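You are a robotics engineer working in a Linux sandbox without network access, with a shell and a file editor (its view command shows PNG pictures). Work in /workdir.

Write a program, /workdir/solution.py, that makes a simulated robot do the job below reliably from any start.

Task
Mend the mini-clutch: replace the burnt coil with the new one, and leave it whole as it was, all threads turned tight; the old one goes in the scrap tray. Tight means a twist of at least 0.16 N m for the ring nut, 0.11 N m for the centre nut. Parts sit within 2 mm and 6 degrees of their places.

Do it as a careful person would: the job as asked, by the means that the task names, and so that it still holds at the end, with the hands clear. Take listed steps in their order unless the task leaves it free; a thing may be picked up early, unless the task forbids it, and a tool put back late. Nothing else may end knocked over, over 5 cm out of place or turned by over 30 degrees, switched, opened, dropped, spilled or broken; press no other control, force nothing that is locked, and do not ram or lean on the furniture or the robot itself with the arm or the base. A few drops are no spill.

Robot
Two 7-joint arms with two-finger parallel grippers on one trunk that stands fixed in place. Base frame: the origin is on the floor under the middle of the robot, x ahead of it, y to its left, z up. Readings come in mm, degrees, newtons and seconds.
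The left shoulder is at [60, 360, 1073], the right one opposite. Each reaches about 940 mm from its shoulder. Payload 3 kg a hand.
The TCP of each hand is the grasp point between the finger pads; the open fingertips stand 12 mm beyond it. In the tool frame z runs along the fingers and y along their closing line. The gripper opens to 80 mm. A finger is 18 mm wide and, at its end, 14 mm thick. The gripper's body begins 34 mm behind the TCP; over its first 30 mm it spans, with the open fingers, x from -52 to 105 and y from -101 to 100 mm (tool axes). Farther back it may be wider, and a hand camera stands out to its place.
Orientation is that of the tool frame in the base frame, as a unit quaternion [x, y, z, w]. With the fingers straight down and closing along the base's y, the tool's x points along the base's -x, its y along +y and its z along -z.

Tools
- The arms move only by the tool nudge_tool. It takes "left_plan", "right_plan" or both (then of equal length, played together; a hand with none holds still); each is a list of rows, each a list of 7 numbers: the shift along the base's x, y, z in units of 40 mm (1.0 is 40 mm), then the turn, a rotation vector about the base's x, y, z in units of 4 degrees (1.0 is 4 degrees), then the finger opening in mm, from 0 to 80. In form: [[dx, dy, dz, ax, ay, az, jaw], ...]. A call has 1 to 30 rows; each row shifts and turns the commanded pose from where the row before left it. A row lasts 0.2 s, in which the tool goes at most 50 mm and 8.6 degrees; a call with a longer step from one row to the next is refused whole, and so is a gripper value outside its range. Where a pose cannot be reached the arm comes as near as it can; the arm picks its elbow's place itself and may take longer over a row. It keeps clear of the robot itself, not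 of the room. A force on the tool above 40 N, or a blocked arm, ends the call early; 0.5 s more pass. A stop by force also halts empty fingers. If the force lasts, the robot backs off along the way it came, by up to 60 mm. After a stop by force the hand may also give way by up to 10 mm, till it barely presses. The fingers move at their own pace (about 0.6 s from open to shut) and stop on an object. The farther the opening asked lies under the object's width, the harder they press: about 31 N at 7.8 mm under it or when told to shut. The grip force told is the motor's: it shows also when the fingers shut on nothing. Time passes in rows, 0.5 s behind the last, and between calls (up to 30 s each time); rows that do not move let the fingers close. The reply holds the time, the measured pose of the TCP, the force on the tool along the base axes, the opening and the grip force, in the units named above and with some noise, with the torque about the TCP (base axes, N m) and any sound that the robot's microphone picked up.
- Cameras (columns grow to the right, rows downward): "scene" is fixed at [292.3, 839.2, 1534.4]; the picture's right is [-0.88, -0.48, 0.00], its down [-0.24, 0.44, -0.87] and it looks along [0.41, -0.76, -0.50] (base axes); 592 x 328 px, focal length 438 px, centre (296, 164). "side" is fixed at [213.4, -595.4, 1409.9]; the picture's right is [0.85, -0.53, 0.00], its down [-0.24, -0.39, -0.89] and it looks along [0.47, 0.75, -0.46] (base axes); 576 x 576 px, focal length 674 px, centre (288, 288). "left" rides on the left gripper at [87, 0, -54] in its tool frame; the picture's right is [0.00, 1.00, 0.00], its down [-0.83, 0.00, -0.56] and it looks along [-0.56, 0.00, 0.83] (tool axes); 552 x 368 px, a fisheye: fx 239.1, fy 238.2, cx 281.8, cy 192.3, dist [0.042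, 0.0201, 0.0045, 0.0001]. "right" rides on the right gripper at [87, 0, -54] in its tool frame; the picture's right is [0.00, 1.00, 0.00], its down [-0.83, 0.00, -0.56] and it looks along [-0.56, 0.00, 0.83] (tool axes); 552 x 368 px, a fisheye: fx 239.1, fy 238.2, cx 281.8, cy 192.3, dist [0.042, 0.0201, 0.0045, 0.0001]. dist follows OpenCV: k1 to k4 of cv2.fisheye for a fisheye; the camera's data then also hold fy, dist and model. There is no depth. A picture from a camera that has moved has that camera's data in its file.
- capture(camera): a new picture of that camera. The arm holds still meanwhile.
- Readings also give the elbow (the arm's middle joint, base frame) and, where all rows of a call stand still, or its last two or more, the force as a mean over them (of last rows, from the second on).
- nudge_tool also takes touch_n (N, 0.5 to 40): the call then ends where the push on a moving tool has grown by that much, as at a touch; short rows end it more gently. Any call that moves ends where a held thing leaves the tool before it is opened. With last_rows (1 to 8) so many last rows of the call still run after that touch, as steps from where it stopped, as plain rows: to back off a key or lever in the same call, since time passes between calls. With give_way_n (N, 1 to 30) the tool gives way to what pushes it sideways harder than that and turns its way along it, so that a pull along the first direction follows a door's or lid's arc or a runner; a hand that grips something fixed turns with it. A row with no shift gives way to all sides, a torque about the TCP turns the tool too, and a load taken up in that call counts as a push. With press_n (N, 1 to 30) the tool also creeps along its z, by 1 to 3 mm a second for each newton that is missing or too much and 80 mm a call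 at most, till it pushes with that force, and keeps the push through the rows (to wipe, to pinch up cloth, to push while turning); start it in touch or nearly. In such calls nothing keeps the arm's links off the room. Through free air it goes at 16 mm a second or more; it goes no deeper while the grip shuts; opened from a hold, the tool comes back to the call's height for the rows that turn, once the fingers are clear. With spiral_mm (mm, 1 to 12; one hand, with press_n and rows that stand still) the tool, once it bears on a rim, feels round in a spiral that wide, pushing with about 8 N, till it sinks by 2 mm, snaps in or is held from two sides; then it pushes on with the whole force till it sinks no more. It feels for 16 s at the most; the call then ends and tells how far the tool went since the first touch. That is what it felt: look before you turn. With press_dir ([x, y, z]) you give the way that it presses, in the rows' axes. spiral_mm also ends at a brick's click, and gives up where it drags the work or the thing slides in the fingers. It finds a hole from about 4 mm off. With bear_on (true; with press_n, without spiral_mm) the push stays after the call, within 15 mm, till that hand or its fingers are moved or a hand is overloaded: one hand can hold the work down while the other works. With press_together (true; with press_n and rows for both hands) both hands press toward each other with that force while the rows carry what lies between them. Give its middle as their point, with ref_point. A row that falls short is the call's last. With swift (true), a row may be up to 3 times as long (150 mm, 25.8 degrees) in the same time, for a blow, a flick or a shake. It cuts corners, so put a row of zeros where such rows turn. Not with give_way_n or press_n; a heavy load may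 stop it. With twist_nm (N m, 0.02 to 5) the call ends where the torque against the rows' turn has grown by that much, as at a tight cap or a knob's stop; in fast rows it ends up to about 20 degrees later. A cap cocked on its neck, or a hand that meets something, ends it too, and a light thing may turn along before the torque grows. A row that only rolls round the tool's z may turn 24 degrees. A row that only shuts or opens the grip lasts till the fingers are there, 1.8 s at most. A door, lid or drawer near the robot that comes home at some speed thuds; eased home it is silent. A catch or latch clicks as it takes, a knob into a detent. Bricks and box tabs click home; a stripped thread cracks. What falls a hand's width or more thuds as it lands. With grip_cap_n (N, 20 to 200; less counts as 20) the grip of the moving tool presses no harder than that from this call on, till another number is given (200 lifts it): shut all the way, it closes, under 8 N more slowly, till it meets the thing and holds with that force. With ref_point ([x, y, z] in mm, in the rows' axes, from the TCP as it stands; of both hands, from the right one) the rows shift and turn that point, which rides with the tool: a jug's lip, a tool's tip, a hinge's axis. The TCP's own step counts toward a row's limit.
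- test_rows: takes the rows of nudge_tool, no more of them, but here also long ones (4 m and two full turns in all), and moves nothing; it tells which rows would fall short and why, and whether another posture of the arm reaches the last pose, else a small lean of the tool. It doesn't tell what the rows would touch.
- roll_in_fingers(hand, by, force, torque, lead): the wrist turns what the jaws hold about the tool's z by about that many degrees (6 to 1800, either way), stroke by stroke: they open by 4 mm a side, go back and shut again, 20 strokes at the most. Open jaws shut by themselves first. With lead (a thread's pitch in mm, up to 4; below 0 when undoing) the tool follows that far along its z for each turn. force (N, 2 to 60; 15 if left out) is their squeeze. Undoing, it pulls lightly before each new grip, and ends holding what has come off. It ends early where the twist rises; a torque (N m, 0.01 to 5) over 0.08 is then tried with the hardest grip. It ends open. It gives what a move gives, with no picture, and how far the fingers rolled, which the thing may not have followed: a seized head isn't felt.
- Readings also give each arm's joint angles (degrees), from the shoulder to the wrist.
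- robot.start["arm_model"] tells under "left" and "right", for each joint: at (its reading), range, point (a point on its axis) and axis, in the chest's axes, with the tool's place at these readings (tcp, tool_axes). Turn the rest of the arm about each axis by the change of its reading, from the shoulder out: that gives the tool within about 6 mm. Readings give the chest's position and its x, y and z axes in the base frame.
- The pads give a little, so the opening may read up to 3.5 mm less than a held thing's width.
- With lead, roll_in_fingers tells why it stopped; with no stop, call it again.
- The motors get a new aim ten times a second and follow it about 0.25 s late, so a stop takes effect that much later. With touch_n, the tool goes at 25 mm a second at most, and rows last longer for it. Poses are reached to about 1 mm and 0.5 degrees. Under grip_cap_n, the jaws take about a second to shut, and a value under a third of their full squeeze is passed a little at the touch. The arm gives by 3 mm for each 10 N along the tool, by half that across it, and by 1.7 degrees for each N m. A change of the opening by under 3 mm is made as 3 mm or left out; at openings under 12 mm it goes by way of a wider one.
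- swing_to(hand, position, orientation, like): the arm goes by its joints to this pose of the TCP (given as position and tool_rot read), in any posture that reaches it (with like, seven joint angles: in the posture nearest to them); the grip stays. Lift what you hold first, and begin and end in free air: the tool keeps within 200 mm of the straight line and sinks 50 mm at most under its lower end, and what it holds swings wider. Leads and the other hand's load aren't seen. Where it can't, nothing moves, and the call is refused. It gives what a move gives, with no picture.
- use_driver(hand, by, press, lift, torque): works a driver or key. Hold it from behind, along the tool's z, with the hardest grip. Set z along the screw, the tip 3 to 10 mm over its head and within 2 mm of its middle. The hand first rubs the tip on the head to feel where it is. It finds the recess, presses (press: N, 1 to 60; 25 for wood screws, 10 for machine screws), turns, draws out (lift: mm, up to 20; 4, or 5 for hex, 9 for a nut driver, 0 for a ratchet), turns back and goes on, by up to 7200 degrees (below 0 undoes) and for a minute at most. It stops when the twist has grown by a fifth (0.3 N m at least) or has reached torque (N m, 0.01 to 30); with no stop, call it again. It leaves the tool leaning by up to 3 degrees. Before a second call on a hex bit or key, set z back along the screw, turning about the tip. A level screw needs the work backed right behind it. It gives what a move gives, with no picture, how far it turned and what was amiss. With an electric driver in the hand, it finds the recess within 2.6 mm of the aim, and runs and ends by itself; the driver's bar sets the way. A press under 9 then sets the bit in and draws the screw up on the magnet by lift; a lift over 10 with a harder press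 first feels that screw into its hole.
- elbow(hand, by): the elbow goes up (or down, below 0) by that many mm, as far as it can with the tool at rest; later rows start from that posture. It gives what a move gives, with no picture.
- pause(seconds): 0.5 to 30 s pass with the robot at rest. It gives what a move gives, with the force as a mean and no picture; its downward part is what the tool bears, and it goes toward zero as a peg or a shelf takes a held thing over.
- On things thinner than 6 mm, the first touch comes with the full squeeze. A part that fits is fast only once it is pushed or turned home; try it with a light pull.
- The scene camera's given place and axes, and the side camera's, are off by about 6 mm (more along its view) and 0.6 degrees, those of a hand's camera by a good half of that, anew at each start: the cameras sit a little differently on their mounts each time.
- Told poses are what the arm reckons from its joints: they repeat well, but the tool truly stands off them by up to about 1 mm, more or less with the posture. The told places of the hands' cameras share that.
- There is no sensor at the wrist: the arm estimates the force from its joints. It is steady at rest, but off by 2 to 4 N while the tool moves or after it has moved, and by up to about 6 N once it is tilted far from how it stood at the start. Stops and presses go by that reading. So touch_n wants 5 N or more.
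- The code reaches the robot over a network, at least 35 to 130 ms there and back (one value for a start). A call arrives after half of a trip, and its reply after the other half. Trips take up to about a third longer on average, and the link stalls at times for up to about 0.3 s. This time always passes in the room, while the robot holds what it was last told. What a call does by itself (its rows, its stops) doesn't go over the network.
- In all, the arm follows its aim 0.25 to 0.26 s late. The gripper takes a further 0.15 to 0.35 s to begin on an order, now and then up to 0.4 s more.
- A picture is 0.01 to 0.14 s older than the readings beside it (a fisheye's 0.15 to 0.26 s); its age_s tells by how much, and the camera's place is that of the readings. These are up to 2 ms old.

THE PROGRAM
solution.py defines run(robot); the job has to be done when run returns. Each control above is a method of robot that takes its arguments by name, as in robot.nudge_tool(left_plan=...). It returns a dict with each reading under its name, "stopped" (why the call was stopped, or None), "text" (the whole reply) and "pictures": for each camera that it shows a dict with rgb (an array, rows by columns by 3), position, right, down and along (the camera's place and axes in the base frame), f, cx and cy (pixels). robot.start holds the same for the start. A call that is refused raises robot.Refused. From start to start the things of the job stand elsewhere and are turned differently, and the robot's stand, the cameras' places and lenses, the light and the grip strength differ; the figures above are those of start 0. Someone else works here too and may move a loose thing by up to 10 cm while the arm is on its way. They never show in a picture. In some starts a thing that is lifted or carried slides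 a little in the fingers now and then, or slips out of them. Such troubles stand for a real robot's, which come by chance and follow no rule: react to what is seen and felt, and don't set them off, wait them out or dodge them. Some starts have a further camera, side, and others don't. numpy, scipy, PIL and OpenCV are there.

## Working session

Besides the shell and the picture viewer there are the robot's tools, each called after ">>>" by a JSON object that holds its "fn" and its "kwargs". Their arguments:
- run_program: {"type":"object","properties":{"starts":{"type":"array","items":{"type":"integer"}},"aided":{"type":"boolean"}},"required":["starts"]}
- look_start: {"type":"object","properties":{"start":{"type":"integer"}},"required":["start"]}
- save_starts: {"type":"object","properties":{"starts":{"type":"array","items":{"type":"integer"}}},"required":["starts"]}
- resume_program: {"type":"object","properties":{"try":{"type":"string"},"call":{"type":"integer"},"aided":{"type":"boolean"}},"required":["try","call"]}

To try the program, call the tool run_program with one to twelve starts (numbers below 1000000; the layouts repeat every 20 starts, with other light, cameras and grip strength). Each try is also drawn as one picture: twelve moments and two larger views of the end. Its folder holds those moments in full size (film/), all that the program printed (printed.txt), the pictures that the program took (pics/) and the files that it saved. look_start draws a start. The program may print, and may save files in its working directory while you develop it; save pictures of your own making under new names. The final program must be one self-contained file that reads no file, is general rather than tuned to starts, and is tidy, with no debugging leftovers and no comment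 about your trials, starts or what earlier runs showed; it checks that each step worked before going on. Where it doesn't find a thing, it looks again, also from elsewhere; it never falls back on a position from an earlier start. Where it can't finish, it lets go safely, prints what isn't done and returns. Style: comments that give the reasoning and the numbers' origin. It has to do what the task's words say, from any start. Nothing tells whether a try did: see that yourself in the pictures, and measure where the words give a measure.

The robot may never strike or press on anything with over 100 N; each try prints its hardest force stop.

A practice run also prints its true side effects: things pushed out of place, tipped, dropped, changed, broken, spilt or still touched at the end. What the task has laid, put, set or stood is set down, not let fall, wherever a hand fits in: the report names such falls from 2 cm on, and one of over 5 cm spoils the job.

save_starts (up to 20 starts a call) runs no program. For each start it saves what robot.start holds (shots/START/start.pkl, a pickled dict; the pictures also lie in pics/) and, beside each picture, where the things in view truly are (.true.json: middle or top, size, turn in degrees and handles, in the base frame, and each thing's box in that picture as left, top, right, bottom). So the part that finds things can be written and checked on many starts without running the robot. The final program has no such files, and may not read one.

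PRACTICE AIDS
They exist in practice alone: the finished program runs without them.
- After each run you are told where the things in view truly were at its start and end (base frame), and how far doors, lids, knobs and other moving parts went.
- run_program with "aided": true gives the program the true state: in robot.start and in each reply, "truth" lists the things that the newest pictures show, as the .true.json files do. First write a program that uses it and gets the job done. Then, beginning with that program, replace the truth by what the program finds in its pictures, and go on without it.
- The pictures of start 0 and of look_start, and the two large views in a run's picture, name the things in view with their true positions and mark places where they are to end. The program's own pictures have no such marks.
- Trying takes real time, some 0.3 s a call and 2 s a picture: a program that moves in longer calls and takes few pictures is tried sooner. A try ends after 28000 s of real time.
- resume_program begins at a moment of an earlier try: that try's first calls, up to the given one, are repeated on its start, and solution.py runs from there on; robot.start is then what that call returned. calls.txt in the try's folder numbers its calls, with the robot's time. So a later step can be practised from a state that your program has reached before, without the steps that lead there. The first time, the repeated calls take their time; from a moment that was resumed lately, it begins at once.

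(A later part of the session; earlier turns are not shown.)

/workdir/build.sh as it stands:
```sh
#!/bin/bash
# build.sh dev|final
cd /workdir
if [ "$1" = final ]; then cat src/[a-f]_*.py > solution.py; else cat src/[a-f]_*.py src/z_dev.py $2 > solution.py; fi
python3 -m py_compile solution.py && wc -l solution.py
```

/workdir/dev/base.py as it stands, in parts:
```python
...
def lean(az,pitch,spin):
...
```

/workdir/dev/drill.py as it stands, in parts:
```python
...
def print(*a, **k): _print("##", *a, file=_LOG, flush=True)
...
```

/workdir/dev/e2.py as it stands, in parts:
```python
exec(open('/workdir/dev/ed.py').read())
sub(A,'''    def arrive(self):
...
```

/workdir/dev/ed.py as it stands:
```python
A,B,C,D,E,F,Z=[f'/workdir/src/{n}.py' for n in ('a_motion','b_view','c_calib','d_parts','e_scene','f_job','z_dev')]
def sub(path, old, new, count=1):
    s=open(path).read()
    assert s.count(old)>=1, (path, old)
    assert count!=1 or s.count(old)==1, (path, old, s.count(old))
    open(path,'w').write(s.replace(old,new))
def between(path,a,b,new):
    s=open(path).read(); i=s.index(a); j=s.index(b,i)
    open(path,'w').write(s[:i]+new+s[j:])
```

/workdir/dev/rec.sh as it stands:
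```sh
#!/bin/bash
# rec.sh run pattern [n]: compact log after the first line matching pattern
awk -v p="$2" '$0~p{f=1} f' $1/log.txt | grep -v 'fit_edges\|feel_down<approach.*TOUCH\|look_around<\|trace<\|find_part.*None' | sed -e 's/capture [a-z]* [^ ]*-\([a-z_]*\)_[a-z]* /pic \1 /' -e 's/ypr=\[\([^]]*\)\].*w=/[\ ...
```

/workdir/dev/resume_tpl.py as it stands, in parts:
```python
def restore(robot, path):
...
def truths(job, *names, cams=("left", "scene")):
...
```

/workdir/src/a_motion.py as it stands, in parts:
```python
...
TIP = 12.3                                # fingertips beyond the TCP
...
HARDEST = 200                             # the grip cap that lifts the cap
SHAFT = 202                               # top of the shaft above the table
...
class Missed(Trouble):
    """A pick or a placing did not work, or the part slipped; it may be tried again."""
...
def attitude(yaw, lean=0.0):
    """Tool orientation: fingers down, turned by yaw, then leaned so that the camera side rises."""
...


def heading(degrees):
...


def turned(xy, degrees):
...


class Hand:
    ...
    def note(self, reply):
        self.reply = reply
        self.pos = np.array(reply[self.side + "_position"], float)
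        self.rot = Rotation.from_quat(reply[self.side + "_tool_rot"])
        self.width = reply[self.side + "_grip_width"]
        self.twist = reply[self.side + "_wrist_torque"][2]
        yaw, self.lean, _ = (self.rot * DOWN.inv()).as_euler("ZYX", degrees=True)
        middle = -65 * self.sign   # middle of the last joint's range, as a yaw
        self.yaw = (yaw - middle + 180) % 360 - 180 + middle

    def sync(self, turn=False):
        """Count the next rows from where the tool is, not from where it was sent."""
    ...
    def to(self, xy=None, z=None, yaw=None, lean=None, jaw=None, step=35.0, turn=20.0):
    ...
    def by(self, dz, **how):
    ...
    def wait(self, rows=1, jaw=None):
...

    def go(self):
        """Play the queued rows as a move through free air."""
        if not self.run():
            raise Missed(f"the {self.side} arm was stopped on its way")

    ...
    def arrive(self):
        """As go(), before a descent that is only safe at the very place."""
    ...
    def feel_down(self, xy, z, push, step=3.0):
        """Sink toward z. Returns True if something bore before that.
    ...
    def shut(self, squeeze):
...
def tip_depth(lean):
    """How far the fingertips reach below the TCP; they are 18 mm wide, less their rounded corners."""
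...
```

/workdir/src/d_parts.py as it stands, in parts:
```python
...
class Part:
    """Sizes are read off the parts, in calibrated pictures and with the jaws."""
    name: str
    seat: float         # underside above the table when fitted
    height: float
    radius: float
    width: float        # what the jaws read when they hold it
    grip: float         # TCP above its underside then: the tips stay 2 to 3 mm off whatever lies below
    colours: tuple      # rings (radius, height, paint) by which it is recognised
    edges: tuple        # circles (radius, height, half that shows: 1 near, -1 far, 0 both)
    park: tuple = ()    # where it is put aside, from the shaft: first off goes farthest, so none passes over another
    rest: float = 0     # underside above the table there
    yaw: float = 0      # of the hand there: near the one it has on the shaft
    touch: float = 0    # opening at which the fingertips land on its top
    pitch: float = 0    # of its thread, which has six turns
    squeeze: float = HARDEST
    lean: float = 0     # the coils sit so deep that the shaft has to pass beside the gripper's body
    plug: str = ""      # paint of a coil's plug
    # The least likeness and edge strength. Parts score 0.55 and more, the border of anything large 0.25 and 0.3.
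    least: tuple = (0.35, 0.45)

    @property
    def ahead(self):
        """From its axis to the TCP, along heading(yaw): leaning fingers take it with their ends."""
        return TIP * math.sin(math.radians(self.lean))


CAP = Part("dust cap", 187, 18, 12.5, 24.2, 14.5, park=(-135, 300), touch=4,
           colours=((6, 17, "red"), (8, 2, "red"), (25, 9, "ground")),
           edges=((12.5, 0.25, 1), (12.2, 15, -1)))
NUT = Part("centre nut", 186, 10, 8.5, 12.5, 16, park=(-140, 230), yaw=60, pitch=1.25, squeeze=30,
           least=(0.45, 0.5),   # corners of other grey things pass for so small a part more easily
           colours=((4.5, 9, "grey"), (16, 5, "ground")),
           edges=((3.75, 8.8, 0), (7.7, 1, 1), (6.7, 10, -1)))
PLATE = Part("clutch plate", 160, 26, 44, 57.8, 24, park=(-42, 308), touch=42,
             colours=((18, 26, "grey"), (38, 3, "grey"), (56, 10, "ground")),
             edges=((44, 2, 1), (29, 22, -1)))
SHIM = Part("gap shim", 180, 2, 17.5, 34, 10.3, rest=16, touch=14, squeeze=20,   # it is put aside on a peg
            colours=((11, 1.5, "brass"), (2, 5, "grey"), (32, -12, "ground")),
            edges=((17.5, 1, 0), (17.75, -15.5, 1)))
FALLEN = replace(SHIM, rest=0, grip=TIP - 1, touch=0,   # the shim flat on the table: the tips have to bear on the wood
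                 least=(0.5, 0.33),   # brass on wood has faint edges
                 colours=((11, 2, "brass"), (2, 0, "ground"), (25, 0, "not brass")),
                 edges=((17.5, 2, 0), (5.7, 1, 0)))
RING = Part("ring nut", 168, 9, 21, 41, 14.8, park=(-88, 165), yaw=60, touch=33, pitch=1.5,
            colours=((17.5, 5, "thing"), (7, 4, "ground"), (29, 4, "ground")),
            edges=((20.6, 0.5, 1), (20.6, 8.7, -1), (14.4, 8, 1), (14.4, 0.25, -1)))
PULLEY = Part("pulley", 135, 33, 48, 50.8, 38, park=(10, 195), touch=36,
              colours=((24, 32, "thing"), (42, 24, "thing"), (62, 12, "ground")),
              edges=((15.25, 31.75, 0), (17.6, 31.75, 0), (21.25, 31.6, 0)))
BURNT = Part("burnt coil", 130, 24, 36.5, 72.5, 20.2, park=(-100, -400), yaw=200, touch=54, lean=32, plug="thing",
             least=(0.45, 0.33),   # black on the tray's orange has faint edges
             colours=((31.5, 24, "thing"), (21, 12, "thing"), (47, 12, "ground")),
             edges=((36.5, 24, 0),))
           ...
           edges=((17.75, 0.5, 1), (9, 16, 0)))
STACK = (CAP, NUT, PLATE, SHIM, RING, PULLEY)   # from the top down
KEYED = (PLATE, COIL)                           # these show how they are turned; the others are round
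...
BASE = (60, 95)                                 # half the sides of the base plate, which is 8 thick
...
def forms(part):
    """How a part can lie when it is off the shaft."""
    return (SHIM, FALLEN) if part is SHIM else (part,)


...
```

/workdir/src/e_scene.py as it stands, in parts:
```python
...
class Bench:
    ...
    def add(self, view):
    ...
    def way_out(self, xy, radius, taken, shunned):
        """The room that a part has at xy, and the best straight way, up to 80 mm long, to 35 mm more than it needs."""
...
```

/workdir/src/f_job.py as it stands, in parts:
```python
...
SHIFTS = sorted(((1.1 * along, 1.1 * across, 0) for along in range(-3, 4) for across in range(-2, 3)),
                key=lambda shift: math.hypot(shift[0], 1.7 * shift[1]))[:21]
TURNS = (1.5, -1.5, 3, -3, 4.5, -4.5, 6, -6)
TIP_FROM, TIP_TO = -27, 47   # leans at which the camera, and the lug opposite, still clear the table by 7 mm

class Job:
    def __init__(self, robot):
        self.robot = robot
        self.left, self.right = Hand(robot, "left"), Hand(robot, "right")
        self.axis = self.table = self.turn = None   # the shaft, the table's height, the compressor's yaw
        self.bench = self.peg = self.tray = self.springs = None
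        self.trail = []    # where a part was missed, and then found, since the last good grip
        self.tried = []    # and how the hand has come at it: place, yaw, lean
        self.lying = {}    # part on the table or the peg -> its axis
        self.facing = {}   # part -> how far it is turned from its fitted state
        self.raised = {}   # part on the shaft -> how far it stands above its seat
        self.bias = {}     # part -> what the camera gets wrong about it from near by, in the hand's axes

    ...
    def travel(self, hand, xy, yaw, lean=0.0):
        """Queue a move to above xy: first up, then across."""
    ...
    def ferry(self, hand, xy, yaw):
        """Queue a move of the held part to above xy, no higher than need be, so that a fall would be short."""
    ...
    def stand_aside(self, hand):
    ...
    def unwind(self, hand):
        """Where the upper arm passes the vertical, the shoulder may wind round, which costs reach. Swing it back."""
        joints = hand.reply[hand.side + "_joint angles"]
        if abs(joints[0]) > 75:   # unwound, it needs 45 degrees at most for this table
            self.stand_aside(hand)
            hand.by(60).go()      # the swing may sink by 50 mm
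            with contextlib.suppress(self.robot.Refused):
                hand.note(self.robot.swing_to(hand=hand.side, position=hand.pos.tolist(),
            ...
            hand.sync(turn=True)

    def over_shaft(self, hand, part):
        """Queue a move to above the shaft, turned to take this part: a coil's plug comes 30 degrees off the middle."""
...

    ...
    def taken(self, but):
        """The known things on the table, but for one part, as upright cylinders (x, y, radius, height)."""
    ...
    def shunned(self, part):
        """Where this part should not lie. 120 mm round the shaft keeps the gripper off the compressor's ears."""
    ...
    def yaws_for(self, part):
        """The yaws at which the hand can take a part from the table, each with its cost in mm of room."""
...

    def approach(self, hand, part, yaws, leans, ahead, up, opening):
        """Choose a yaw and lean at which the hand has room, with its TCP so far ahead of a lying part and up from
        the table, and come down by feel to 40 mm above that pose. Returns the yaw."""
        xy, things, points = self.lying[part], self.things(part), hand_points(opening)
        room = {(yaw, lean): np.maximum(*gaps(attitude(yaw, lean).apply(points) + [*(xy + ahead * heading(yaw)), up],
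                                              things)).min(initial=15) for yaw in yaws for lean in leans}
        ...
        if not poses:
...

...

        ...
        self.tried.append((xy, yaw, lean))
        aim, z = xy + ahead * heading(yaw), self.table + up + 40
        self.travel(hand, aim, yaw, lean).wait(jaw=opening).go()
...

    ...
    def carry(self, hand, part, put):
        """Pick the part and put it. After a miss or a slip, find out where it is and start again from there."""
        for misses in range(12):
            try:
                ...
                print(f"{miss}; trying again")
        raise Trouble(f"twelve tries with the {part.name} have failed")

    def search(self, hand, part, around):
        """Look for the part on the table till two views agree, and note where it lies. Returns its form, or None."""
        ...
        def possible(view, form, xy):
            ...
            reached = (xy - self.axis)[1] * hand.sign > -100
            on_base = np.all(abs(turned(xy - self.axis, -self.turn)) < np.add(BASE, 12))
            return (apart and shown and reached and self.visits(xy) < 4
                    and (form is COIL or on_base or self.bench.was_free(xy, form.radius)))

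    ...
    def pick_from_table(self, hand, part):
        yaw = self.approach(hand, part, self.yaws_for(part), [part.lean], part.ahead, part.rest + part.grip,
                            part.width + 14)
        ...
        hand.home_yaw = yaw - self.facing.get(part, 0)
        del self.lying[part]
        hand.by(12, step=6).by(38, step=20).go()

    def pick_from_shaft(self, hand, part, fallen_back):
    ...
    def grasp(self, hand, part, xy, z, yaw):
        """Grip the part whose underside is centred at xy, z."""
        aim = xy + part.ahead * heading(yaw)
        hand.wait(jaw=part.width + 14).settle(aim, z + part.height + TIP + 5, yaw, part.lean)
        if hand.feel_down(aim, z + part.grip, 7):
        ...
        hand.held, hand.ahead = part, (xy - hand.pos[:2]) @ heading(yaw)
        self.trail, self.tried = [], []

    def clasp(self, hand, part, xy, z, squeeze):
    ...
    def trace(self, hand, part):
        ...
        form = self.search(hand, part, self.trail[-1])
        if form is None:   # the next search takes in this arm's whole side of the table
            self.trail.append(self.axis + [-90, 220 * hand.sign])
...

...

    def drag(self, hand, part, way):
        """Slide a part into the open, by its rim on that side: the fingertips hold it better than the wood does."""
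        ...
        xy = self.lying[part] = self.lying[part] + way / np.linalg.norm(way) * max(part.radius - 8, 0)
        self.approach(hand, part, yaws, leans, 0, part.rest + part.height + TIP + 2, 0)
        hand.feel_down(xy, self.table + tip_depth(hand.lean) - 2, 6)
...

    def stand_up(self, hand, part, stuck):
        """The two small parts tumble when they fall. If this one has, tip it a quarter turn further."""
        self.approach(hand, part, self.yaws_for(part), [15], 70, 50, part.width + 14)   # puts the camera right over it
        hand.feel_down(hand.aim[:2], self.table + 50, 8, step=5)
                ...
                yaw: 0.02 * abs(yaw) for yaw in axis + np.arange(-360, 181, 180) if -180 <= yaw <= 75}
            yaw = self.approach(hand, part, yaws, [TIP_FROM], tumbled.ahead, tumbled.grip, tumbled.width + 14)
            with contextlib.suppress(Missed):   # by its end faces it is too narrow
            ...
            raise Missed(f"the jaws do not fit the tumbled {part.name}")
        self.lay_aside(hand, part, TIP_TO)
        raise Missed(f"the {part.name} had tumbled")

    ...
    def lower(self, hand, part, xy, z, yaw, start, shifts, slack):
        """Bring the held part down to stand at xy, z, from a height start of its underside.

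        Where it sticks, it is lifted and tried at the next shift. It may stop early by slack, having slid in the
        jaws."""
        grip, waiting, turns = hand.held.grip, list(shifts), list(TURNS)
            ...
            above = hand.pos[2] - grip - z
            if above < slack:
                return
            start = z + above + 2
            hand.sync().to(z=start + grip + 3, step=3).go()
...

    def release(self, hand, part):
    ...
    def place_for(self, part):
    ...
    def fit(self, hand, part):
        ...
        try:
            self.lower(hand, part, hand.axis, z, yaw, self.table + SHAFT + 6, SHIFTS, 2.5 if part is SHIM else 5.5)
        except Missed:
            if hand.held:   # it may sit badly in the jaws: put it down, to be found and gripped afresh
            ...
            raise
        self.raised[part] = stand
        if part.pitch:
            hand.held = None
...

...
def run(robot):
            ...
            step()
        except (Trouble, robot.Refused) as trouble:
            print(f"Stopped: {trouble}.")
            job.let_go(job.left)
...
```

View /workdir/pics/a1.png

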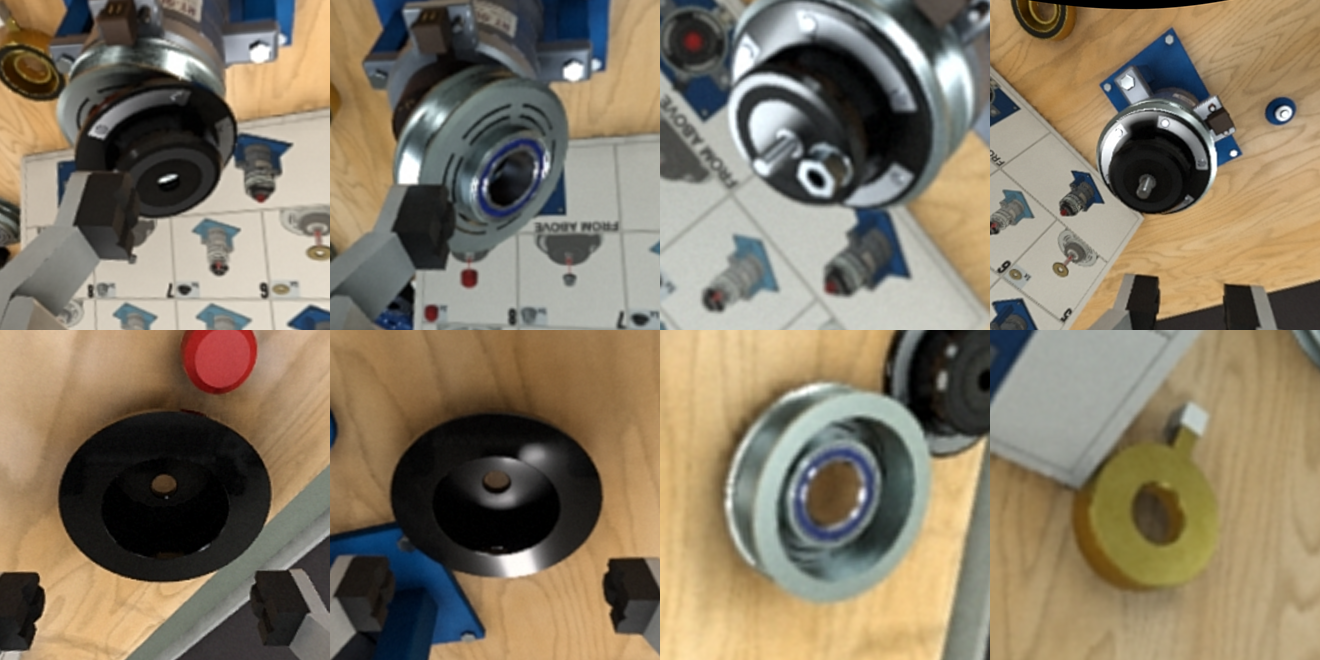

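```bash
cd /workdir && cat > /tmp/e3.py <<'EOF'
exec(open('/workdir/dev/ed.py').read())
# ---- hand
sub(A,'''    def go(self):
''','''    def swing(self, position, rot, like):
        """Go by the joints to a pose, in the posture nearest to these joint angles."""
        self.note(self.robot.swing_to(hand=self.side, position=[*map(float, position)],
                                      orientation=rot.as_quat().tolist(), like=[*map(float, like)]))
        self.sync(turn=True)

    def thrust(self, far, step=15, **options):
        """Move along the fingers, whichever way they point."""
        count = math.ceil(abs(far) / step)
        self.rows += [[*map(float, self.rot.apply([0, 0, far / count / 40])), 0.0, 0.0, 0.0, self.jaw]] * count
        self.run(**options)
        self.sync(turn=True)

    def go(self):
''')
sub(A,'''        self.twist = reply[self.side + "_wrist_torque"][2]
''','''        self.twist = reply[self.side + "_wrist_torque"][2]
        self.joints = reply[self.side + "_joint angles"]
''')
between(F,'''        joints = hand.reply[hand.side + "_joint angles"]''','''    def over_shaft''','''        if abs(hand.joints[0]) > 75:   # unwound, it needs 45 degrees at most for this table
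            self.stand_aside(hand)
            hand.by(60).go()           # the swing may sink by 50 mm
            with contextlib.suppress(self.robot.Refused):
                hand.swing(hand.pos, hand.rot, [0, 0, 0, *hand.joints[3:]])

''')
# ---- parts
sub(D,'''    plug: str = ""      # paint of a coil's plug
''','''    aside: float = 0    # from its axis to the TCP along the jaws' closing line, where it is pinched by its wall
    perch: tuple = ()   # how it is gripped if it has fallen on the stack, beside the shaft: out, up, tilt
    plug: str = ""      # paint of a coil's plug
''')
sub(D,'''        return TIP * math.sin(math.radians(self.lean))
''','''        return TIP * math.sin(math.radians(self.lean))

    @property
    def offset(self):
        return self.ahead, self.aside

    def upturned(self, hollow):
        """The part upside down: a bowl, taken with one finger (18 wide) in a hollow of this radius."""
        wall = self.radius - math.sqrt(hollow ** 2 - 9 ** 2)
        return replace(self, width=wall, grip=self.height - 3, aside=self.radius - wall / 2,
                       edges=((self.radius, self.height, 0), (hollow, self.height, 0)))
''')
sub(D,'park=(-135, 300), touch=4,','park=(-135, 300), touch=4, perch=(23, 200, 0),')
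sub(D,'yaw=60, pitch=1.25, squeeze=30,','yaw=60, pitch=1.25, squeeze=30, perch=(18, 199, 0),')
sub(D,'park=(-42, 308), touch=42,','park=(-42, 308), touch=42, perch=(22, 195, 23),')
sub(D,'park=(10, 195), touch=36,','park=(10, 195), touch=36, perch=(41, 189, 45),')
sub(D,'''FALLEN = replace(SHIM, rest=0, grip=TIP - 1, touch=0,   # the shim flat on the table: the tips have to bear on the wood
                 least=(0.5, 0.33),   # brass on wood has faint edges
''','''FALLEN = replace(SHIM, rest=0, grip=TIP - 1, touch=0,   # the shim flat on the table: the tips have to bear on the wood
                 park=(-88, 165), least=(0.5, 0.33),    # brass on wood has faint edges
''')
sub(D,'''STACK = (CAP''','''UPTURNED = {PLATE: PLATE.upturned(26), PULLEY: PULLEY.upturned(15.25)}
STACK = (CAP''')
sub(D,'''    return (SHIM, FALLEN) if part is SHIM else (part,)
''','''    return (SHIM, FALLEN) if part is SHIM else (part, UPTURNED[part]) if part in UPTURNED else (part,)
''')
# ---- job
sub(F,'''    def approach(self, hand, part, yaws, leans, ahead, up, opening):
        """Choose a yaw and lean at which the hand has room, with its TCP so far ahead of a lying part and up from
        the table, and come down by feel to 40 mm above that pose. Returns the yaw."""''','''    def approach(self, hand, part, yaws, leans, offset, up, opening):
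        """Choose a yaw and lean at which the hand has room, with its TCP so far (ahead, aside) from a lying part and
        up from the table, and come down by feel to 40 mm above that pose. Returns the yaw."""''')
sub(F,'[*(xy + ahead * heading(yaw)), up],','[*(xy + turned(offset, yaw)), up],')
sub(F,'aim, z = xy + ahead * heading(yaw), self.table + up + 40','aim, z = xy + turned(offset, yaw), self.table + up + 40')
sub(F,'[part.lean], part.ahead, part.rest + part.grip,','[part.lean], part.offset, part.rest + part.grip,')
sub(F,'''        aim = xy + part.ahead * heading(yaw)
        hand.wait(jaw=part.width + 14).settle''','''        aim = xy + turned(part.offset, yaw)
        hand.wait(jaw=part.width + 14).settle''')
sub(F,'self.approach(hand, part, yaws, leans, 0, part.rest','self.approach(hand, part, yaws, leans, (0, 0), part.rest')
sub(F,'[15], 70, 50, part.width + 14)   # puts the camera right over it','[15], (70, 0), 50, part.width + 14)   # the camera is over it')
sub(F,'[TIP_FROM], tumbled.ahead, tumbled.grip','[TIP_FROM], tumbled.offset, tumbled.grip')
sub(F,'''        self.trail = []    # where a part was missed, and then found, since the last good grip
        self.tried = []    # and how the hand has come at it: place, yaw, lean
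''','''        self.trail = []    # since the last good grip: where a part was missed and then found,
        self.tried = []    # how the hand has come at it (place, yaw, lean),
        self.lost = 0      # and how many searches have not found it
''')
sub(F,'''        self.trail, self.tried = [], []
''','''        self.trail, self.tried, self.lost = [], [], 0
''')
sub(F,'''            on_base = np.all(abs(turned(xy - self.axis, -self.turn)) < np.add(BASE, 12))
''','''            # The compressor has much that looks like a part, so its base plate is left out of the first search.
            on_base = self.lost and np.all(abs(turned(xy - self.axis, -self.turn)) < np.add(BASE, 12))
''')
sub(F,'''        for misses in range(12):''','''        for misses in range(16):''')
sub(F,'''f"twelve tries with''','''f"sixteen tries with''')
between(F,'''        if form is None:   # the next search''','''    def drag(self''','''        if form is None:   # the next searches take in, by turns, the base plate and this arm's whole side of the table
            self.lost += 1
            self.trail.append(self.axis + ([-70, 60 * hand.sign] if self.lost % 2 else [-90, 220 * hand.sign]))
            if part.perch and self.lost % 2 == 0:
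                self.unperch(hand, part)
            return
        xy = self.lying[form]
        visits = self.visits(xy)
        self.trail.append(xy)
        room, way = self.bench.way_out(xy, form.radius, self.taken(form), self.shunned(form))
        # Lifting and sliding take turns. Sliding is first for what is too thin, or too wide, to be gripped askew.
        askew = form is not SHIM and room < form.radius + 5
        if visits % 2 != (askew and form in (FALLEN, BURNT)) and np.linalg.norm(way) > 10:
            self.drag(hand, form, way)
        if part in UPTURNED:
            form = self.way_up(hand, part, form)
        if form.aside:
            self.pick_from_table(hand, form)
            self.turn_over(part)
        elif askew:
            leans = [part.lean] if part.lean else [TIP_FROM, 0, TIP_TO / 2, TIP_TO]
            self.approach(hand, form, self.yaws_for(form), leans, form.offset, form.grip + 8, form.width + 14)
            self.fish(hand, form, form.grip - TIP + tip_depth(hand.aim[4]), hand.aim[4])
        elif part in (CAP, NUT):
            self.stand_up(hand, part, visits % 2)

    def way_up(self, hand, part, form):
        """Feel how the pulley or the clutch plate lies: only upside down is its rim as high as its hub."""
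        self.approach(hand, form, self.yaws_for(form), [0], (part.radius - 4, 0), part.height + TIP, 0)
        felt = UPTURNED[part] if hand.feel_down(hand.aim[:2], self.table + part.height + TIP - 5, 6) else part
        hand.sync().by(30, step=10).go()
        self.lying[felt] = self.lying.pop(form)
        return felt

    def unperch(self, hand, part):
        """A part may have fallen on the stack, just beside the shaft, on the side from which it is carried."""
        out, up, tilt = part.perch
        yaw = math.degrees(math.atan2(*part.park[::-1])) - 180
        self.travel(hand, hand.axis - out * heading(yaw), yaw, -tilt).wait(jaw=part.width + 22).arrive()
        self.fish(hand, part, up, 0)

    def fish(self, hand, part, up, lean):
        """Sink round a part that lies askew, as far as the fingers get, and lay it in the open at this lean."""
        hand.feel_down(hand.aim[:2], self.table + up, 6)
        hand.sync().shut(30)
        if hand.width < part.width - 3:
            raise Missed(f"the jaws miss the {part.name}")
        self.lying.pop(part, None)
        hand.held, hand.ahead = replace(part, lean=lean), -part.ahead
        hand.sync().by(40, step=8).to(lean=lean)
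        self.lay_aside(hand, part.yaw if part.lean else 0, lean)
        raise Missed(f"the {part.name} had to be lifted into the open")

    def lay_aside(self, hand, yaw, lean):
        """Put down, by feel alone, a part that is held in some odd way. It has to be found anew."""
        self.ferry(hand, self.place_for(hand.held), yaw).to(lean=lean).go()
        hand.feel_down(hand.aim[:2], self.table + tip_depth(lean) - 3, 6)
        self.release(hand, hand.held)
        hand.wait(2).by(50, step=15).go()
        self.trail = [hand.pos[:2]]

    def turn_over(self, part):
        """The left hand holds the part upside down. The right takes it over from the other face and stands it down."""
        left, right, held, homes = self.left, self.right, self.left.held, {}
        for hand in (left.sync(turn=True), right.wait(jaw=part.width + 14)):
            # The left one rises over the shaft; 360 mm up, level hands clear the compressor even if a swing sinks.
            self.travel(hand, self.axis + [-160, 200 * hand.sign - 40], 75 * hand.sign).to(z=self.table + 360).go()
            homes[hand] = hand.pos, hand.rot, hand.joints
        try:
            left.swing(left.pos - [0, 150, 0], attitude(90, 90), left.joints)
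            grip = left.pos + left.rot.apply([0, -held.aside, held.grip + part.grip - part.height])
            # Face to face, and crosswise so that the fingers pass each other.
            across = left.rot * Rotation.from_euler("XZ", [180, ACROSS], degrees=True)
            right.swing(grip - across.apply([0, 0, 100]), across, right.joints)
            right.thrust(80)
            right.thrust(right.rot.apply([0, 0, 1]) @ (grip - right.pos) + 1, step=2, touch_n=7)
            right.shut(HARDEST)
            taker, giver = (right, left) if abs(right.width - part.width) < 3 else (left, right)
            if taker is right:   # in front of the compressor both arms reach it
                right.held, right.ahead = replace(part, park=(-160, -65)), 0
            self.release(giver, giver.held or part)
            right.thrust(-100)
        finally:
            for hand in (right, left):
                hand.swing(*homes[hand])
        self.stand_aside(giver)
        self.lay_aside(taker, 0, 0)
        self.stand_aside(right)
        raise Missed(f"the {part.name} lay upside down")

''')
sub(F,'''        self.lay_aside(hand, part, TIP_TO)
''','''        del self.lying[part]
        self.lay_aside(hand.by(30, step=8), 0, TIP_TO)   # always at one yaw: each tipping carries on from the last
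''')
sub(F,'''TIP_FROM, TIP_TO = ''','''ACROSS = 90
TIP_FROM, TIP_TO = ''')
sub(F,'''            if above < slack:
                return
''','''            if above < slack:
                return above
''')
sub(F,'''        Where it sticks, it is lifted and tried at the next shift. It may stop early by slack, having slid in the
        jaws."""''','''        Where it sticks, it is lifted and tried at the next shift. It may stop early by slack, having slid in the
        jaws. Returns by how much."""''')
sub(F,'''            self.lower(hand, part, hand.axis, z, yaw, self.table + SHAFT + 6, SHIFTS, 2.5 if part is SHIM else 5.5)
''','''            above = self.lower(hand, part, hand.axis, z, yaw, self.table + SHAFT + 6, SHIFTS,
                               2.5 if part is SHIM else 5.5)
''')
sub(F,'''        self.raised[part] = stand
''','''        if part is RING and above < -4:   # upside down, it does not come to rest on its thread
            hand.sync().to(z=self.table + SHAFT + 10 + part.grip, step=8).go()
            self.turn_over(part)
        self.raised[part] = stand
''')
sub(F,'''        except (Trouble, robot.Refused) as trouble:
            print(f"Stopped: {trouble}.")''','''        except Exception as trouble:   # whatever it is, the hands have to let go safely
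            print(f"Stopped: {trouble}.")''')
EOF
python3 /tmp/e3.py && cat dev/resume_tpl.py >/dev/null; ls runs/052_start107/state*; grep -n "^32[3-7] " runs/052_start107/log.txt | cut -c1-80; sed -n '324,329p' runs/052_start107/calls.txt | cut -c1-120
cat >> dev/resume_tpl.py <<'EOF'
def retry(job, hand, part, put):
    """Go on as carry does just after a miss."""
    first = [True]; pick = (job.pick_from_table, job.pick_from_shaft)
    def miss(*a):
        del job.pick_from_table, job.pick_from_shaft
        raise Missed("resumed")
    job.pick_from_table = job.pick_from_shaft = miss
    for f in forms(part): job.lying.pop(f, None)
    try: job.carry(hand, part, put); print("OK", part.name)
    except (Trouble, job.robot.Refused) as t: print("FAIL", t)
EOF
cat > /tmp/x.py <<'EOF'
def run(robot):
    job = restore(robot, sorted(__import__("glob").glob("/workdir/runs/052_start107/state*pulley*"))[-1])
    job.left.jaw = 65
    retry(job, job.left, PULLEY, job.fit)
    truths(job, "pulley")
EOF
cat dev/resume_tpl.py /tmp/x.py > /tmp/x2.py; ./build.sh dev /tmp/x2.py
```

```text
runs/052_start107/state_058_dustcap.pk
runs/052_start107/state_081_centrenut.pk
runs/052_start107/state_123_clutchplate.pk
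runs/052_start107/state_141_gapshim.pk
runs/052_start107/state_166_ringnut.pk
runs/052_start107/state_237_pulley.pk
runs/052_start107/state_264_burntcoil.pk
runs/052_start107/state_283_newcoil.pk
runs/052_start107/state_312_pulley.pk
412:323 t=637.0 shut<clasp pulley l n=2 d=[ 0.2  0.5 -0.1] jaw=0 {'grip_cap_n': 
414:324 t=638.5 pick_from_table<_carry2 pulley l n=4 d=[ 0.  0. 50.] jaw=0  p=[7
415:325 t=641.8 arrive<fit pulley l n=12 d=[ -13.5 -198.   165. ] jaw=0  p=[720.
417:326 t=644.0 trace<_carry2 pulley l n=4 d=[0. 0. 0.] jaw=65  p=[719.8, 140.6,
418:327 t=645.5 look_around<search pulley l n=5 d=[-0.2 -0.1  8.6] jaw=65  p=[71
324 638.5 s nudge_tool
325 641.8 s nudge_tool
326 644.0 s nudge_tool
327 645.5 s nudge_tool
328 645.6 s capture
329 647.5 s nudge_tool
1554 solution.py
```

>>> {"fn": "resume_program", "kwargs": {"try": "052_start107", "call": 326, "aided": true}}

```text
start 107: the program crashed; ended at 644 s after 0 calls; force stops 0; side effects: none; picture: runs/054_start107/film.png
truly, at the start (base frame, mm): new coil middle [768.0, -64.0, 852.0], turned -116.0 degrees; six-rib pulley middle [720.0, 140.0, 992.0], turned -90.0 degrees; clutch plate middle [720.0, 140.0, 1013.0], turned -90.0 degrees; dust cap middle [720.0, 140.0, 1036.0], turned -90.0 degrees; burnt coil middle [705.0, 140.0, 982.0], turned -90.0 degrees; scrap top [615.0, -90.0, 844.0], turned -90.0 degrees; scrap tray middle [615.0, -90.0, 855.0], turned -90.0 degrees
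truly, at the end (base frame, mm): 
truly, parts that move: spare ring pliers grip turns from 0 (shut) to 9 (open) degrees: -0 at the start, -0 to -0 on the way, -0 at the end
Traceback (most recent call last):
  File "solution.py", line 1553, in run
    retry(job, job.left, PULLEY, job.fit)
    ~~~~~^^^^^^^^^^^^^^^^^^^^^^^^^^^^^^^^
  File "solution.py", line 1548, in retry
    try: job.carry(hand, part, put); print("OK", part.name)
         ~~~~~~~~~^^^^^^^^^^^^^^^^^
  File "solution.py", line 1509, in _carry2
    _pickle.dump({k: v for k, v in self.__dict__.items() if k not in ("robot", "left", "right", "lying", "facing", "raised", "bias", "bench")} | {"bench": self.bench.__dict__} | {k: {"fallen" if p is FALLEN else p.name: v for p, v in getattr(self, k).items()} for k in ("lying", "facing", "raised", "bias")} | {"hands": [(h.mount, h.axis, h.jaw) for h in (self.left, self.right)]}, open(f"state_{self.robot.n:03d}_{part.name.replace(' ', '')}.pk", "wb"))
    ~~~~~~~~~~~~^^^^^^^^^^^^^^^^^^^^^^^^^^^^^^^^^^^^^^^^^^^^^^^^^^^^^^^^^^^^^^^^^^^^^^^^^^^^^^^^^^^^^^^^^^^^^^^^^^^^^^^^^^^^^^^^^^^^^^^^^^^^^^^^^^^^^^^^^^^^^^^^^^^^^^^^^^^^^^^^^^^^^^^^^^^^^^^^^^^^^^^^^^^^^^^^^^^^^^^^^^^^^^^^^^^^^^^^^^^^^^^^^^^^^^^^^^^^^^^^^^^^^^^^^^^^^^^^^^^^^^^^^^^^^^^^^^^^^^^^^^^^^^^^^^^^^^^^^^^^^^^^^^^^^^^^^^^^^^^^^^^^^^^^^^^^^^^^^^^^^^^^^^^^^^^^^^^^^^^^^^^^^^^^^^^^^^^^^^^^^^^^^^^^^^^^^^^^^^^^^^^^^^^^^^^^^^^^^^^^^^^^^^^^^^^^^^^^^^
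AttributeError: Can't get local object 'retry.<locals>.miss'
```

```bash
cd /workdir && python3 - <<'EOF'
s=open('dev/resume_tpl.py').read()
s=s[:s.index('def retry')]+'''def retry(job, hand, part, put):
    """Go on as carry does just after a miss."""
    old = Job.pick_from_shaft
    def miss(*a):
        Job.pick_from_shaft = old
        raise Missed("resumed")
    Job.pick_from_shaft = miss
    for f in forms(part): job.lying.pop(f, None)
    try: job.carry(hand, part, put); print("OK", part.name)
    except (Trouble, job.robot.Refused) as t: print("FAIL", t)
'''
open('dev/resume_tpl.py','w').write(s)
EOF
cat > dev/res.sh <<'EOF'
#!/bin/bash
# res.sh run call PART put : build a program that goes on from that call as after a miss
cd /workdir
st=$(python3 -c "
import glob,re,os
fs=[(int(os.path.basename(f).split('_')[1]),f) for f in glob.glob('/workdir/runs/$1/state_*')]
print(max(x for x in fs if x[0]<=$2)[1])")
cat dev/resume_tpl.py > /tmp/x2.py
cat >> /tmp/x2.py <<E
def run(robot):
    job = restore(robot, "$st")
    hand = job.right if $3.lean else job.left
    hand.jaw = min(80, $3.width + 14)
    $5
    retry(job, hand, $3, job.$4)
    truths(job, $3.name)
E
./build.sh dev /tmp/x2.py
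EOF
chmod +x dev/res.sh; dev/res.sh 052_start107 326 PULLEY fit
```

```text
1556 solution.py
```

>>> {"fn": "resume_program", "kwargs": {"try": "052_start107", "call": 326, "aided": true}}

```text
start 107: the program ran to its end; ended at 1087 s after 187 calls; force stops 0; side effects: none; picture: runs/055_start107/film.png
truly, at the start (base frame, mm): new coil middle [768.0, -64.0, 852.0], turned -116.0 degrees; six-rib pulley middle [720.0, 140.0, 992.0], turned -90.0 degrees; clutch plate middle [720.0, 140.0, 1013.0], turned -90.0 degrees; dust cap middle [720.0, 140.0, 1036.0], turned -90.0 degrees; burnt coil middle [705.0, 140.0, 982.0], turned -90.0 degrees; scrap top [615.0, -90.0, 844.0], turned -90.0 degrees; scrap tray middle [615.0, -90.0, 855.0], turned -90.0 degrees
truly, at the end (base frame, mm): new coil middle [705.0, 140.0, 982.0], turned -90.0 degrees; six-rib pulley middle [720.0, 140.0, 992.0], turned 36.0 degrees; gap shim middle [596.0, 205.0, 857.0], turned -91.0 degrees; clutch plate middle [680.0, 448.0, 853.0], turned -90.0 degrees; ring nut middle [630.0, 303.0, 845.0], turned 129.0 degrees; centre nut middle [581.0, 369.0, 845.0], turned 121.0 degrees; dust cap middle [585.0, 440.0, 849.0], turned -90.0 degrees; burnt coil middle [619.0, -90.0, 856.0], turned -100.0 degrees; scrap top [615.0, -90.0, 844.0], turned -90.0 degrees; leaflet middle [962.0, 251.0, 973.0], turned -101.0 degrees; scrap tray middle [615.0, -90.0, 855.0], turned -90.0 degrees
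resumed; trying again
the pulley is not where it was; trying again
the pulley had to be slid into the open; trying again
the fingers do not go round the pulley; trying again
the pulley had to be slid into the open; trying again
the pulley slipped out of the fingers; trying again
the pulley slipped out of the fingers; trying again
solution.py:1172: UserWarning: Gimbal lock detected. Setting third angle to zero since it is not possible to uniquely determine all angles.
  left.swing(left.pos - [0, 150, 0], attitude(90, 90), left.joints)
the pulley lay upside down; trying again
OK pulley
TRUTH {'six-rib pulley': ([720.0, 140.0, 992.0], 36.0, 0)}
```

```bash
cd /workdir && dev/rec.sh runs/055_start107 "resumed" 190 | grep -v "settle<\|pic look\|look_closely<\|approach<\|feel_down<approach" | cut -c1-150
```

```text
## resumed; trying again
 >> find_part pulley [722.6 285.9]
 >> find_part pulley [725.95 285.7 ]
 >> search pulley [725.95 285.7 ]
 >> approach pulley yaw 15
7 feel_down<way_up pulley l jaw=0 {'touch_n': 6} p=[769.1, 297.0, 885.4] [15.1 0. -0.1] w=0.0 TOUCH 
8 feel_down<way_up pulley l jaw=0 {'touch_n': 6} p=[769.2, 297.0, 885.4] [15.1 0.1 -0.1] w=0.0 TOUCH 
9 way_up<trace pulley l jaw=0 p=[768.5, 296.9, 914.9] [15.2 0.1 0.4] w=0.0 
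 >> approach pulley yaw -45
## the pulley is not where it was; trying again
 >> find_part pulley [723.75 287.8 ]
 >> find_part pulley [725. 285.8]
 >> search pulley [725. 285.8]
 >> approach pulley yaw 15
21 feel_down<drag pulley l jaw=0 {'touch_n': 6} p=[745.3, 321.4, 885.4] [15.2 0.3 0.2] w=0.0 TOUCH 
22 feel_down<drag pulley l jaw=0 {'touch_n': 6} p=[745.3, 321.3, 885.4] [15.2 0.3 0.2] w=0.0 TOUCH 
23 drag<trace pulley l jaw=0 p=[745.4, 321.9, 885.1] [15.2 0. -0.3] w=0.0 
24 drag<trace pulley l jaw=0 {'touch_n': 20} p=[777.3, 377.6, 880.6] [15.2 0.2 -0.4] w=0.0 
25 drag<trace pulley l jaw=0 p=[777.0, 377.4, 910.1] [15.2 0.2 -0.4] w=0.0 
## the pulley had to be slid into the open; trying again
 >> find_part pulley [725.65 288.85]
 >> find_part pulley [725.85 286.8 ]
 >> search pulley [725.85 286.8 ]
 >> approach pulley yaw 45
32 feel_down<way_up pulley l jaw=0 {'touch_n': 6} p=[757.0, 318.3, 885.7] [45. -0. 0.1] w=0.0 TOUCH 
33 feel_down<way_up pulley l jaw=0 {'touch_n': 6} p=[757.2, 318.3, 885.7] [45. -0. 0.1] w=0.0 TOUCH 
34 way_up<trace pulley l jaw=0 p=[757.2, 318.7, 915.3] [45. -0. 0.1] w=0.0 
 >> approach pulley yaw -75
 >> find_part pulley [724.4 294.1]
 >> find_part pulley [724.37 294.77]
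46 feel_down<grasp pulley l jaw=50 {'touch_n': 7} p=[753.5, 303.0, 875.7] [-75.2 0.2 0. ] w=49.4 TOUCH 
47 feel_down<grasp pulley l jaw=50 {'touch_n': 7} p=[753.4, 303.2, 876.6] [-75.2 0.2 -0.1] w=49.4 TOUCH 
## the fingers do not go round the pulley; trying again
 >> find_part pulley [723.75 287.35]
 >> find_part pulley [725.7 286.75]
 >> search pulley [725.7 286.75]
 >> approach pulley yaw -45
54 feel_down<drag pulley l jaw=0 {'touch_n': 6} p=[744.4, 322.2, 885.3] [-45. -0.2 0.1] w=0.0 TOUCH 
55 feel_down<drag pulley l jaw=0 {'touch_n': 6} p=[745.3, 322.3, 885.5] [-45. -0.2 0.1] w=0.0 TOUCH 
56 drag<trace pulley l jaw=0 p=[745.3, 322.3, 885.4] [-45. -0.2 0.2] w=0.0 
57 drag<trace pulley l jaw=0 {'touch_n': 20} p=[776.6, 378.0, 880.3] [-45. -0.2 0.1] w=0.0 
58 drag<trace pulley l jaw=0 p=[777.5, 378.3, 910.4] [-45. -0.2 0.2] w=0.0 
## the pulley had to be slid into the open; trying again
 >> find_part pulley [726.8 288.25]
 >> find_part pulley [727.4 288.7]
 >> search pulley [727.4 288.7]
 >> approach pulley yaw 15
71 feel_down<way_up pulley l jaw=0 {'touch_n': 6} p=[769.9, 299.5, 885.6] [15.2 -0.1 -0.2] w=0.0 TOUCH 
72 feel_down<way_up pulley l jaw=0 {'touch_n': 6} p=[769.8, 299.4, 885.6] [15.2 -0. 0.1] w=0.0 TOUCH 
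73 way_up<trace pulley l jaw=0 p=[769.6, 299.5, 914.7] [15.2 -0. 0.2] w=0.0 
 >> approach pulley yaw -105
 >> find_part pulley [726.85 289.55]
 >> find_part pulley [726.86 289.22]
84 feel_down<grasp pulley l jaw=50 {'touch_n': 7} p=[756.4, 281.4, 870.7] [-105.3 0.1 -0.2] w=49.9 
85 shut<clasp pulley l jaw=0 {'grip_cap_n': 200} p=[756.4, 281.5, 870.4] [-105.4 0.1 -0.3] w=35.4 
 >> grasp pulley ahead -0.17 w 35.4
86 pick_from_table<trace pulley l jaw=0 p=[755.8, 282.0, 921.2] [-105. -0.1 -0.1] w=19.8 stopped in row 4 (left hand): the held thing left the tool
## the pulley slipped out of the fingers; trying again
 >> find_part pulley [737.55 287.9 ]
 >> find_part pulley [739.55 287.7 ]
 >> search pulley [739.55 287.7 ]
 >> approach pulley yaw 0
93 feel_down<way_up pulley l jaw=0 {'touch_n': 6} p=[783.7, 287.5, 885.4] [ 0.1 0.2 -0.2] w=0.0 TOUCH 
94 feel_down<way_up pulley l jaw=0 {'touch_n': 6} p=[783.8, 287.4, 885.4] [ 0.1 -0. 0.5] w=0.0 TOUCH 
95 way_up<trace pulley l jaw=0 p=[783.6, 287.8, 915.3] [ 0. -0.3 0. ] w=0.0 
 >> approach pulley yaw 30
 >> find_part pulley [739.1 288. ]
 >> find_part pulley [738.95 288.01]
108 feel_down<grasp pulley l jaw=50 {'touch_n': 7} p=[723.0, 313.3, 870.5] [29.5 -0.1 -0.1] w=49.9 
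109 shut<clasp pulley l jaw=0 {'grip_cap_n': 200} p=[723.6, 314.7, 870.7] [29.5 -0.2 -0.3] w=35.1 
 >> grasp pulley ahead -0.4 w 35.1
110 pick_from_table<trace pulley l jaw=0 p=[723.5, 314.0, 921.8] [29.7 -0.3 -0.3] w=0.0 stopped in row 4 (left hand): the held thing left the tool
## the pulley slipped out of the fingers; trying again
 >> find_part pulley [729.2 296.4]
 >> find_part pulley [730.9 295.7]
 >> search pulley [730.9 295.7]
 >> approach pulley yaw 0
117 feel_down<way_up pulley l jaw=0 {'touch_n': 6} p=[775.0, 295.8, 885.3] [-0.1 0.2 0.1] w=0.0 TOUCH 
118 feel_down<way_up pulley l jaw=0 {'touch_n': 6} p=[775.3, 295.7, 885.3] [-0.1 0.1 0.1] w=0.0 TOUCH 
119 way_up<trace pulley l jaw=0 p=[774.7, 295.5, 915.2] [-0.1 -0.1 -0.3] w=0.0 
 >> approach pulley yaw 30
 >> find_part pulley [731.8 296.7]
 >> find_part pulley [731.85 296.31]
129 feel_down<grasp pulley l jaw=50 {'touch_n': 7} p=[716.5, 322.4, 871.1] [30.3 -0.2 -0.5] w=49.7 
130 shut<clasp pulley l jaw=0 {'grip_cap_n': 200} p=[716.3, 322.6, 870.2] [30.3 -0.3 -0.3] w=35.1 
 >> grasp pulley ahead -0.03 w 35.1
131 pick_from_table<trace pulley l jaw=0 p=[716.0, 322.2, 920.4] [30.3 -0.3 0.2] w=35.1 
132 turn_over<trace pulley l jaw=0 p=[560.2, 300.5, 1200.5] [75. 0.3 -0.2] w=35.1 
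133 turn_over<trace pulley r jaw=65 p=[559.8, -130.2, 1132.0] [-3.8 8.3 -0.2] w=65.0 
134 turn_over<trace pulley r jaw=65 p=[560.2, -101.2, 1200.5] [-74.9 0.2 0. ] w=65.0 
135 swing<turn_over pulley l jaw=0 {'hand': 'left', 'position': [560.2, 150.5, 1200.5], 'orientation': [-0.5, 0.5000000000000001, -0.4999999999999999,
136 swing<turn_over pulley r jaw=0 {'hand': 'right', 'position': [590.8555361261226, 15.799999999999983, 1200.5], 'orientation': [0.7071067811865476, 
137 thrust<turn_over pulley r jaw=65 p=[591.0, 95.4, 1199.8] [-179.9 -0.1 -89.8] w=65.0 
138 thrust<turn_over pulley r jaw=65 {'touch_n': 7} p=[590.8, 115.9, 1200.3] [-180. -0.2 -90. ] w=65.0 
139 shut<turn_over pulley r jaw=0 {'grip_cap_n': 200} p=[590.8, 115.8, 1200.3] [-180. -0.2 -90. ] w=50.7 
140 release<turn_over pulley l jaw=50 p=[560.5, 150.3, 1200.6] [ 45. 89.9 -45. ] w=49.9 
141 thrust<turn_over pulley r jaw=0 p=[591.2, 16.7, 1200.3] [180. -0.2 -89.8] w=50.7 
142 swing<turn_over pulley r jaw=0 {'hand': 'right', 'position': [560.2, -101.2, 1200.5], 'orientation': [0.6079689943719104, 0.7939595090975278, 0.00
143 swing<turn_over pulley l jaw=0 {'hand': 'left', 'position': [560.2, 300.5, 1200.5], 'orientation': [-0.6090791854414956, 0.7931031101069066, -0.00
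144 stand_aside<turn_over pulley l jaw=50 p=[559.5, 500.5, 1132.8] [75.2 0.5 -0.1] w=49.9 
145 lay_aside<turn_over pulley r jaw=0 p=[554.4, 68.7, 928.8] [-0.6 0. 0.2] w=50.4 
146 feel_down<lay_aside pulley r jaw=0 {'touch_n': 6} p=[554.2, 68.6, 879.7] [0. 0. 0.1] w=50.4 TOUCH 
147 feel_down<lay_aside pulley r jaw=0 {'touch_n': 6} p=[554.3, 68.6, 879.7] [0. 0. 0.1] w=50.4 TOUCH 
148 release<lay_aside pulley r jaw=65 p=[554.6, 67.6, 878.8] [-0.1 0. 0.1] w=64.5 
149 lay_aside<turn_over pulley r jaw=65 p=[554.2, 67.1, 928.4] [-0.1 -0.2 -0.3] w=64.5 
150 stand_aside<turn_over pulley r jaw=65 p=[559.7, -221.3, 1131.4] [ 0. -0.2 -0.5] w=64.5 
## the pulley lay upside down; trying again
 >> find_part pulley [555.15 68.15]
 >> find_part pulley [554.65 68.25]
 >> search pulley [554.65 68.25]
```

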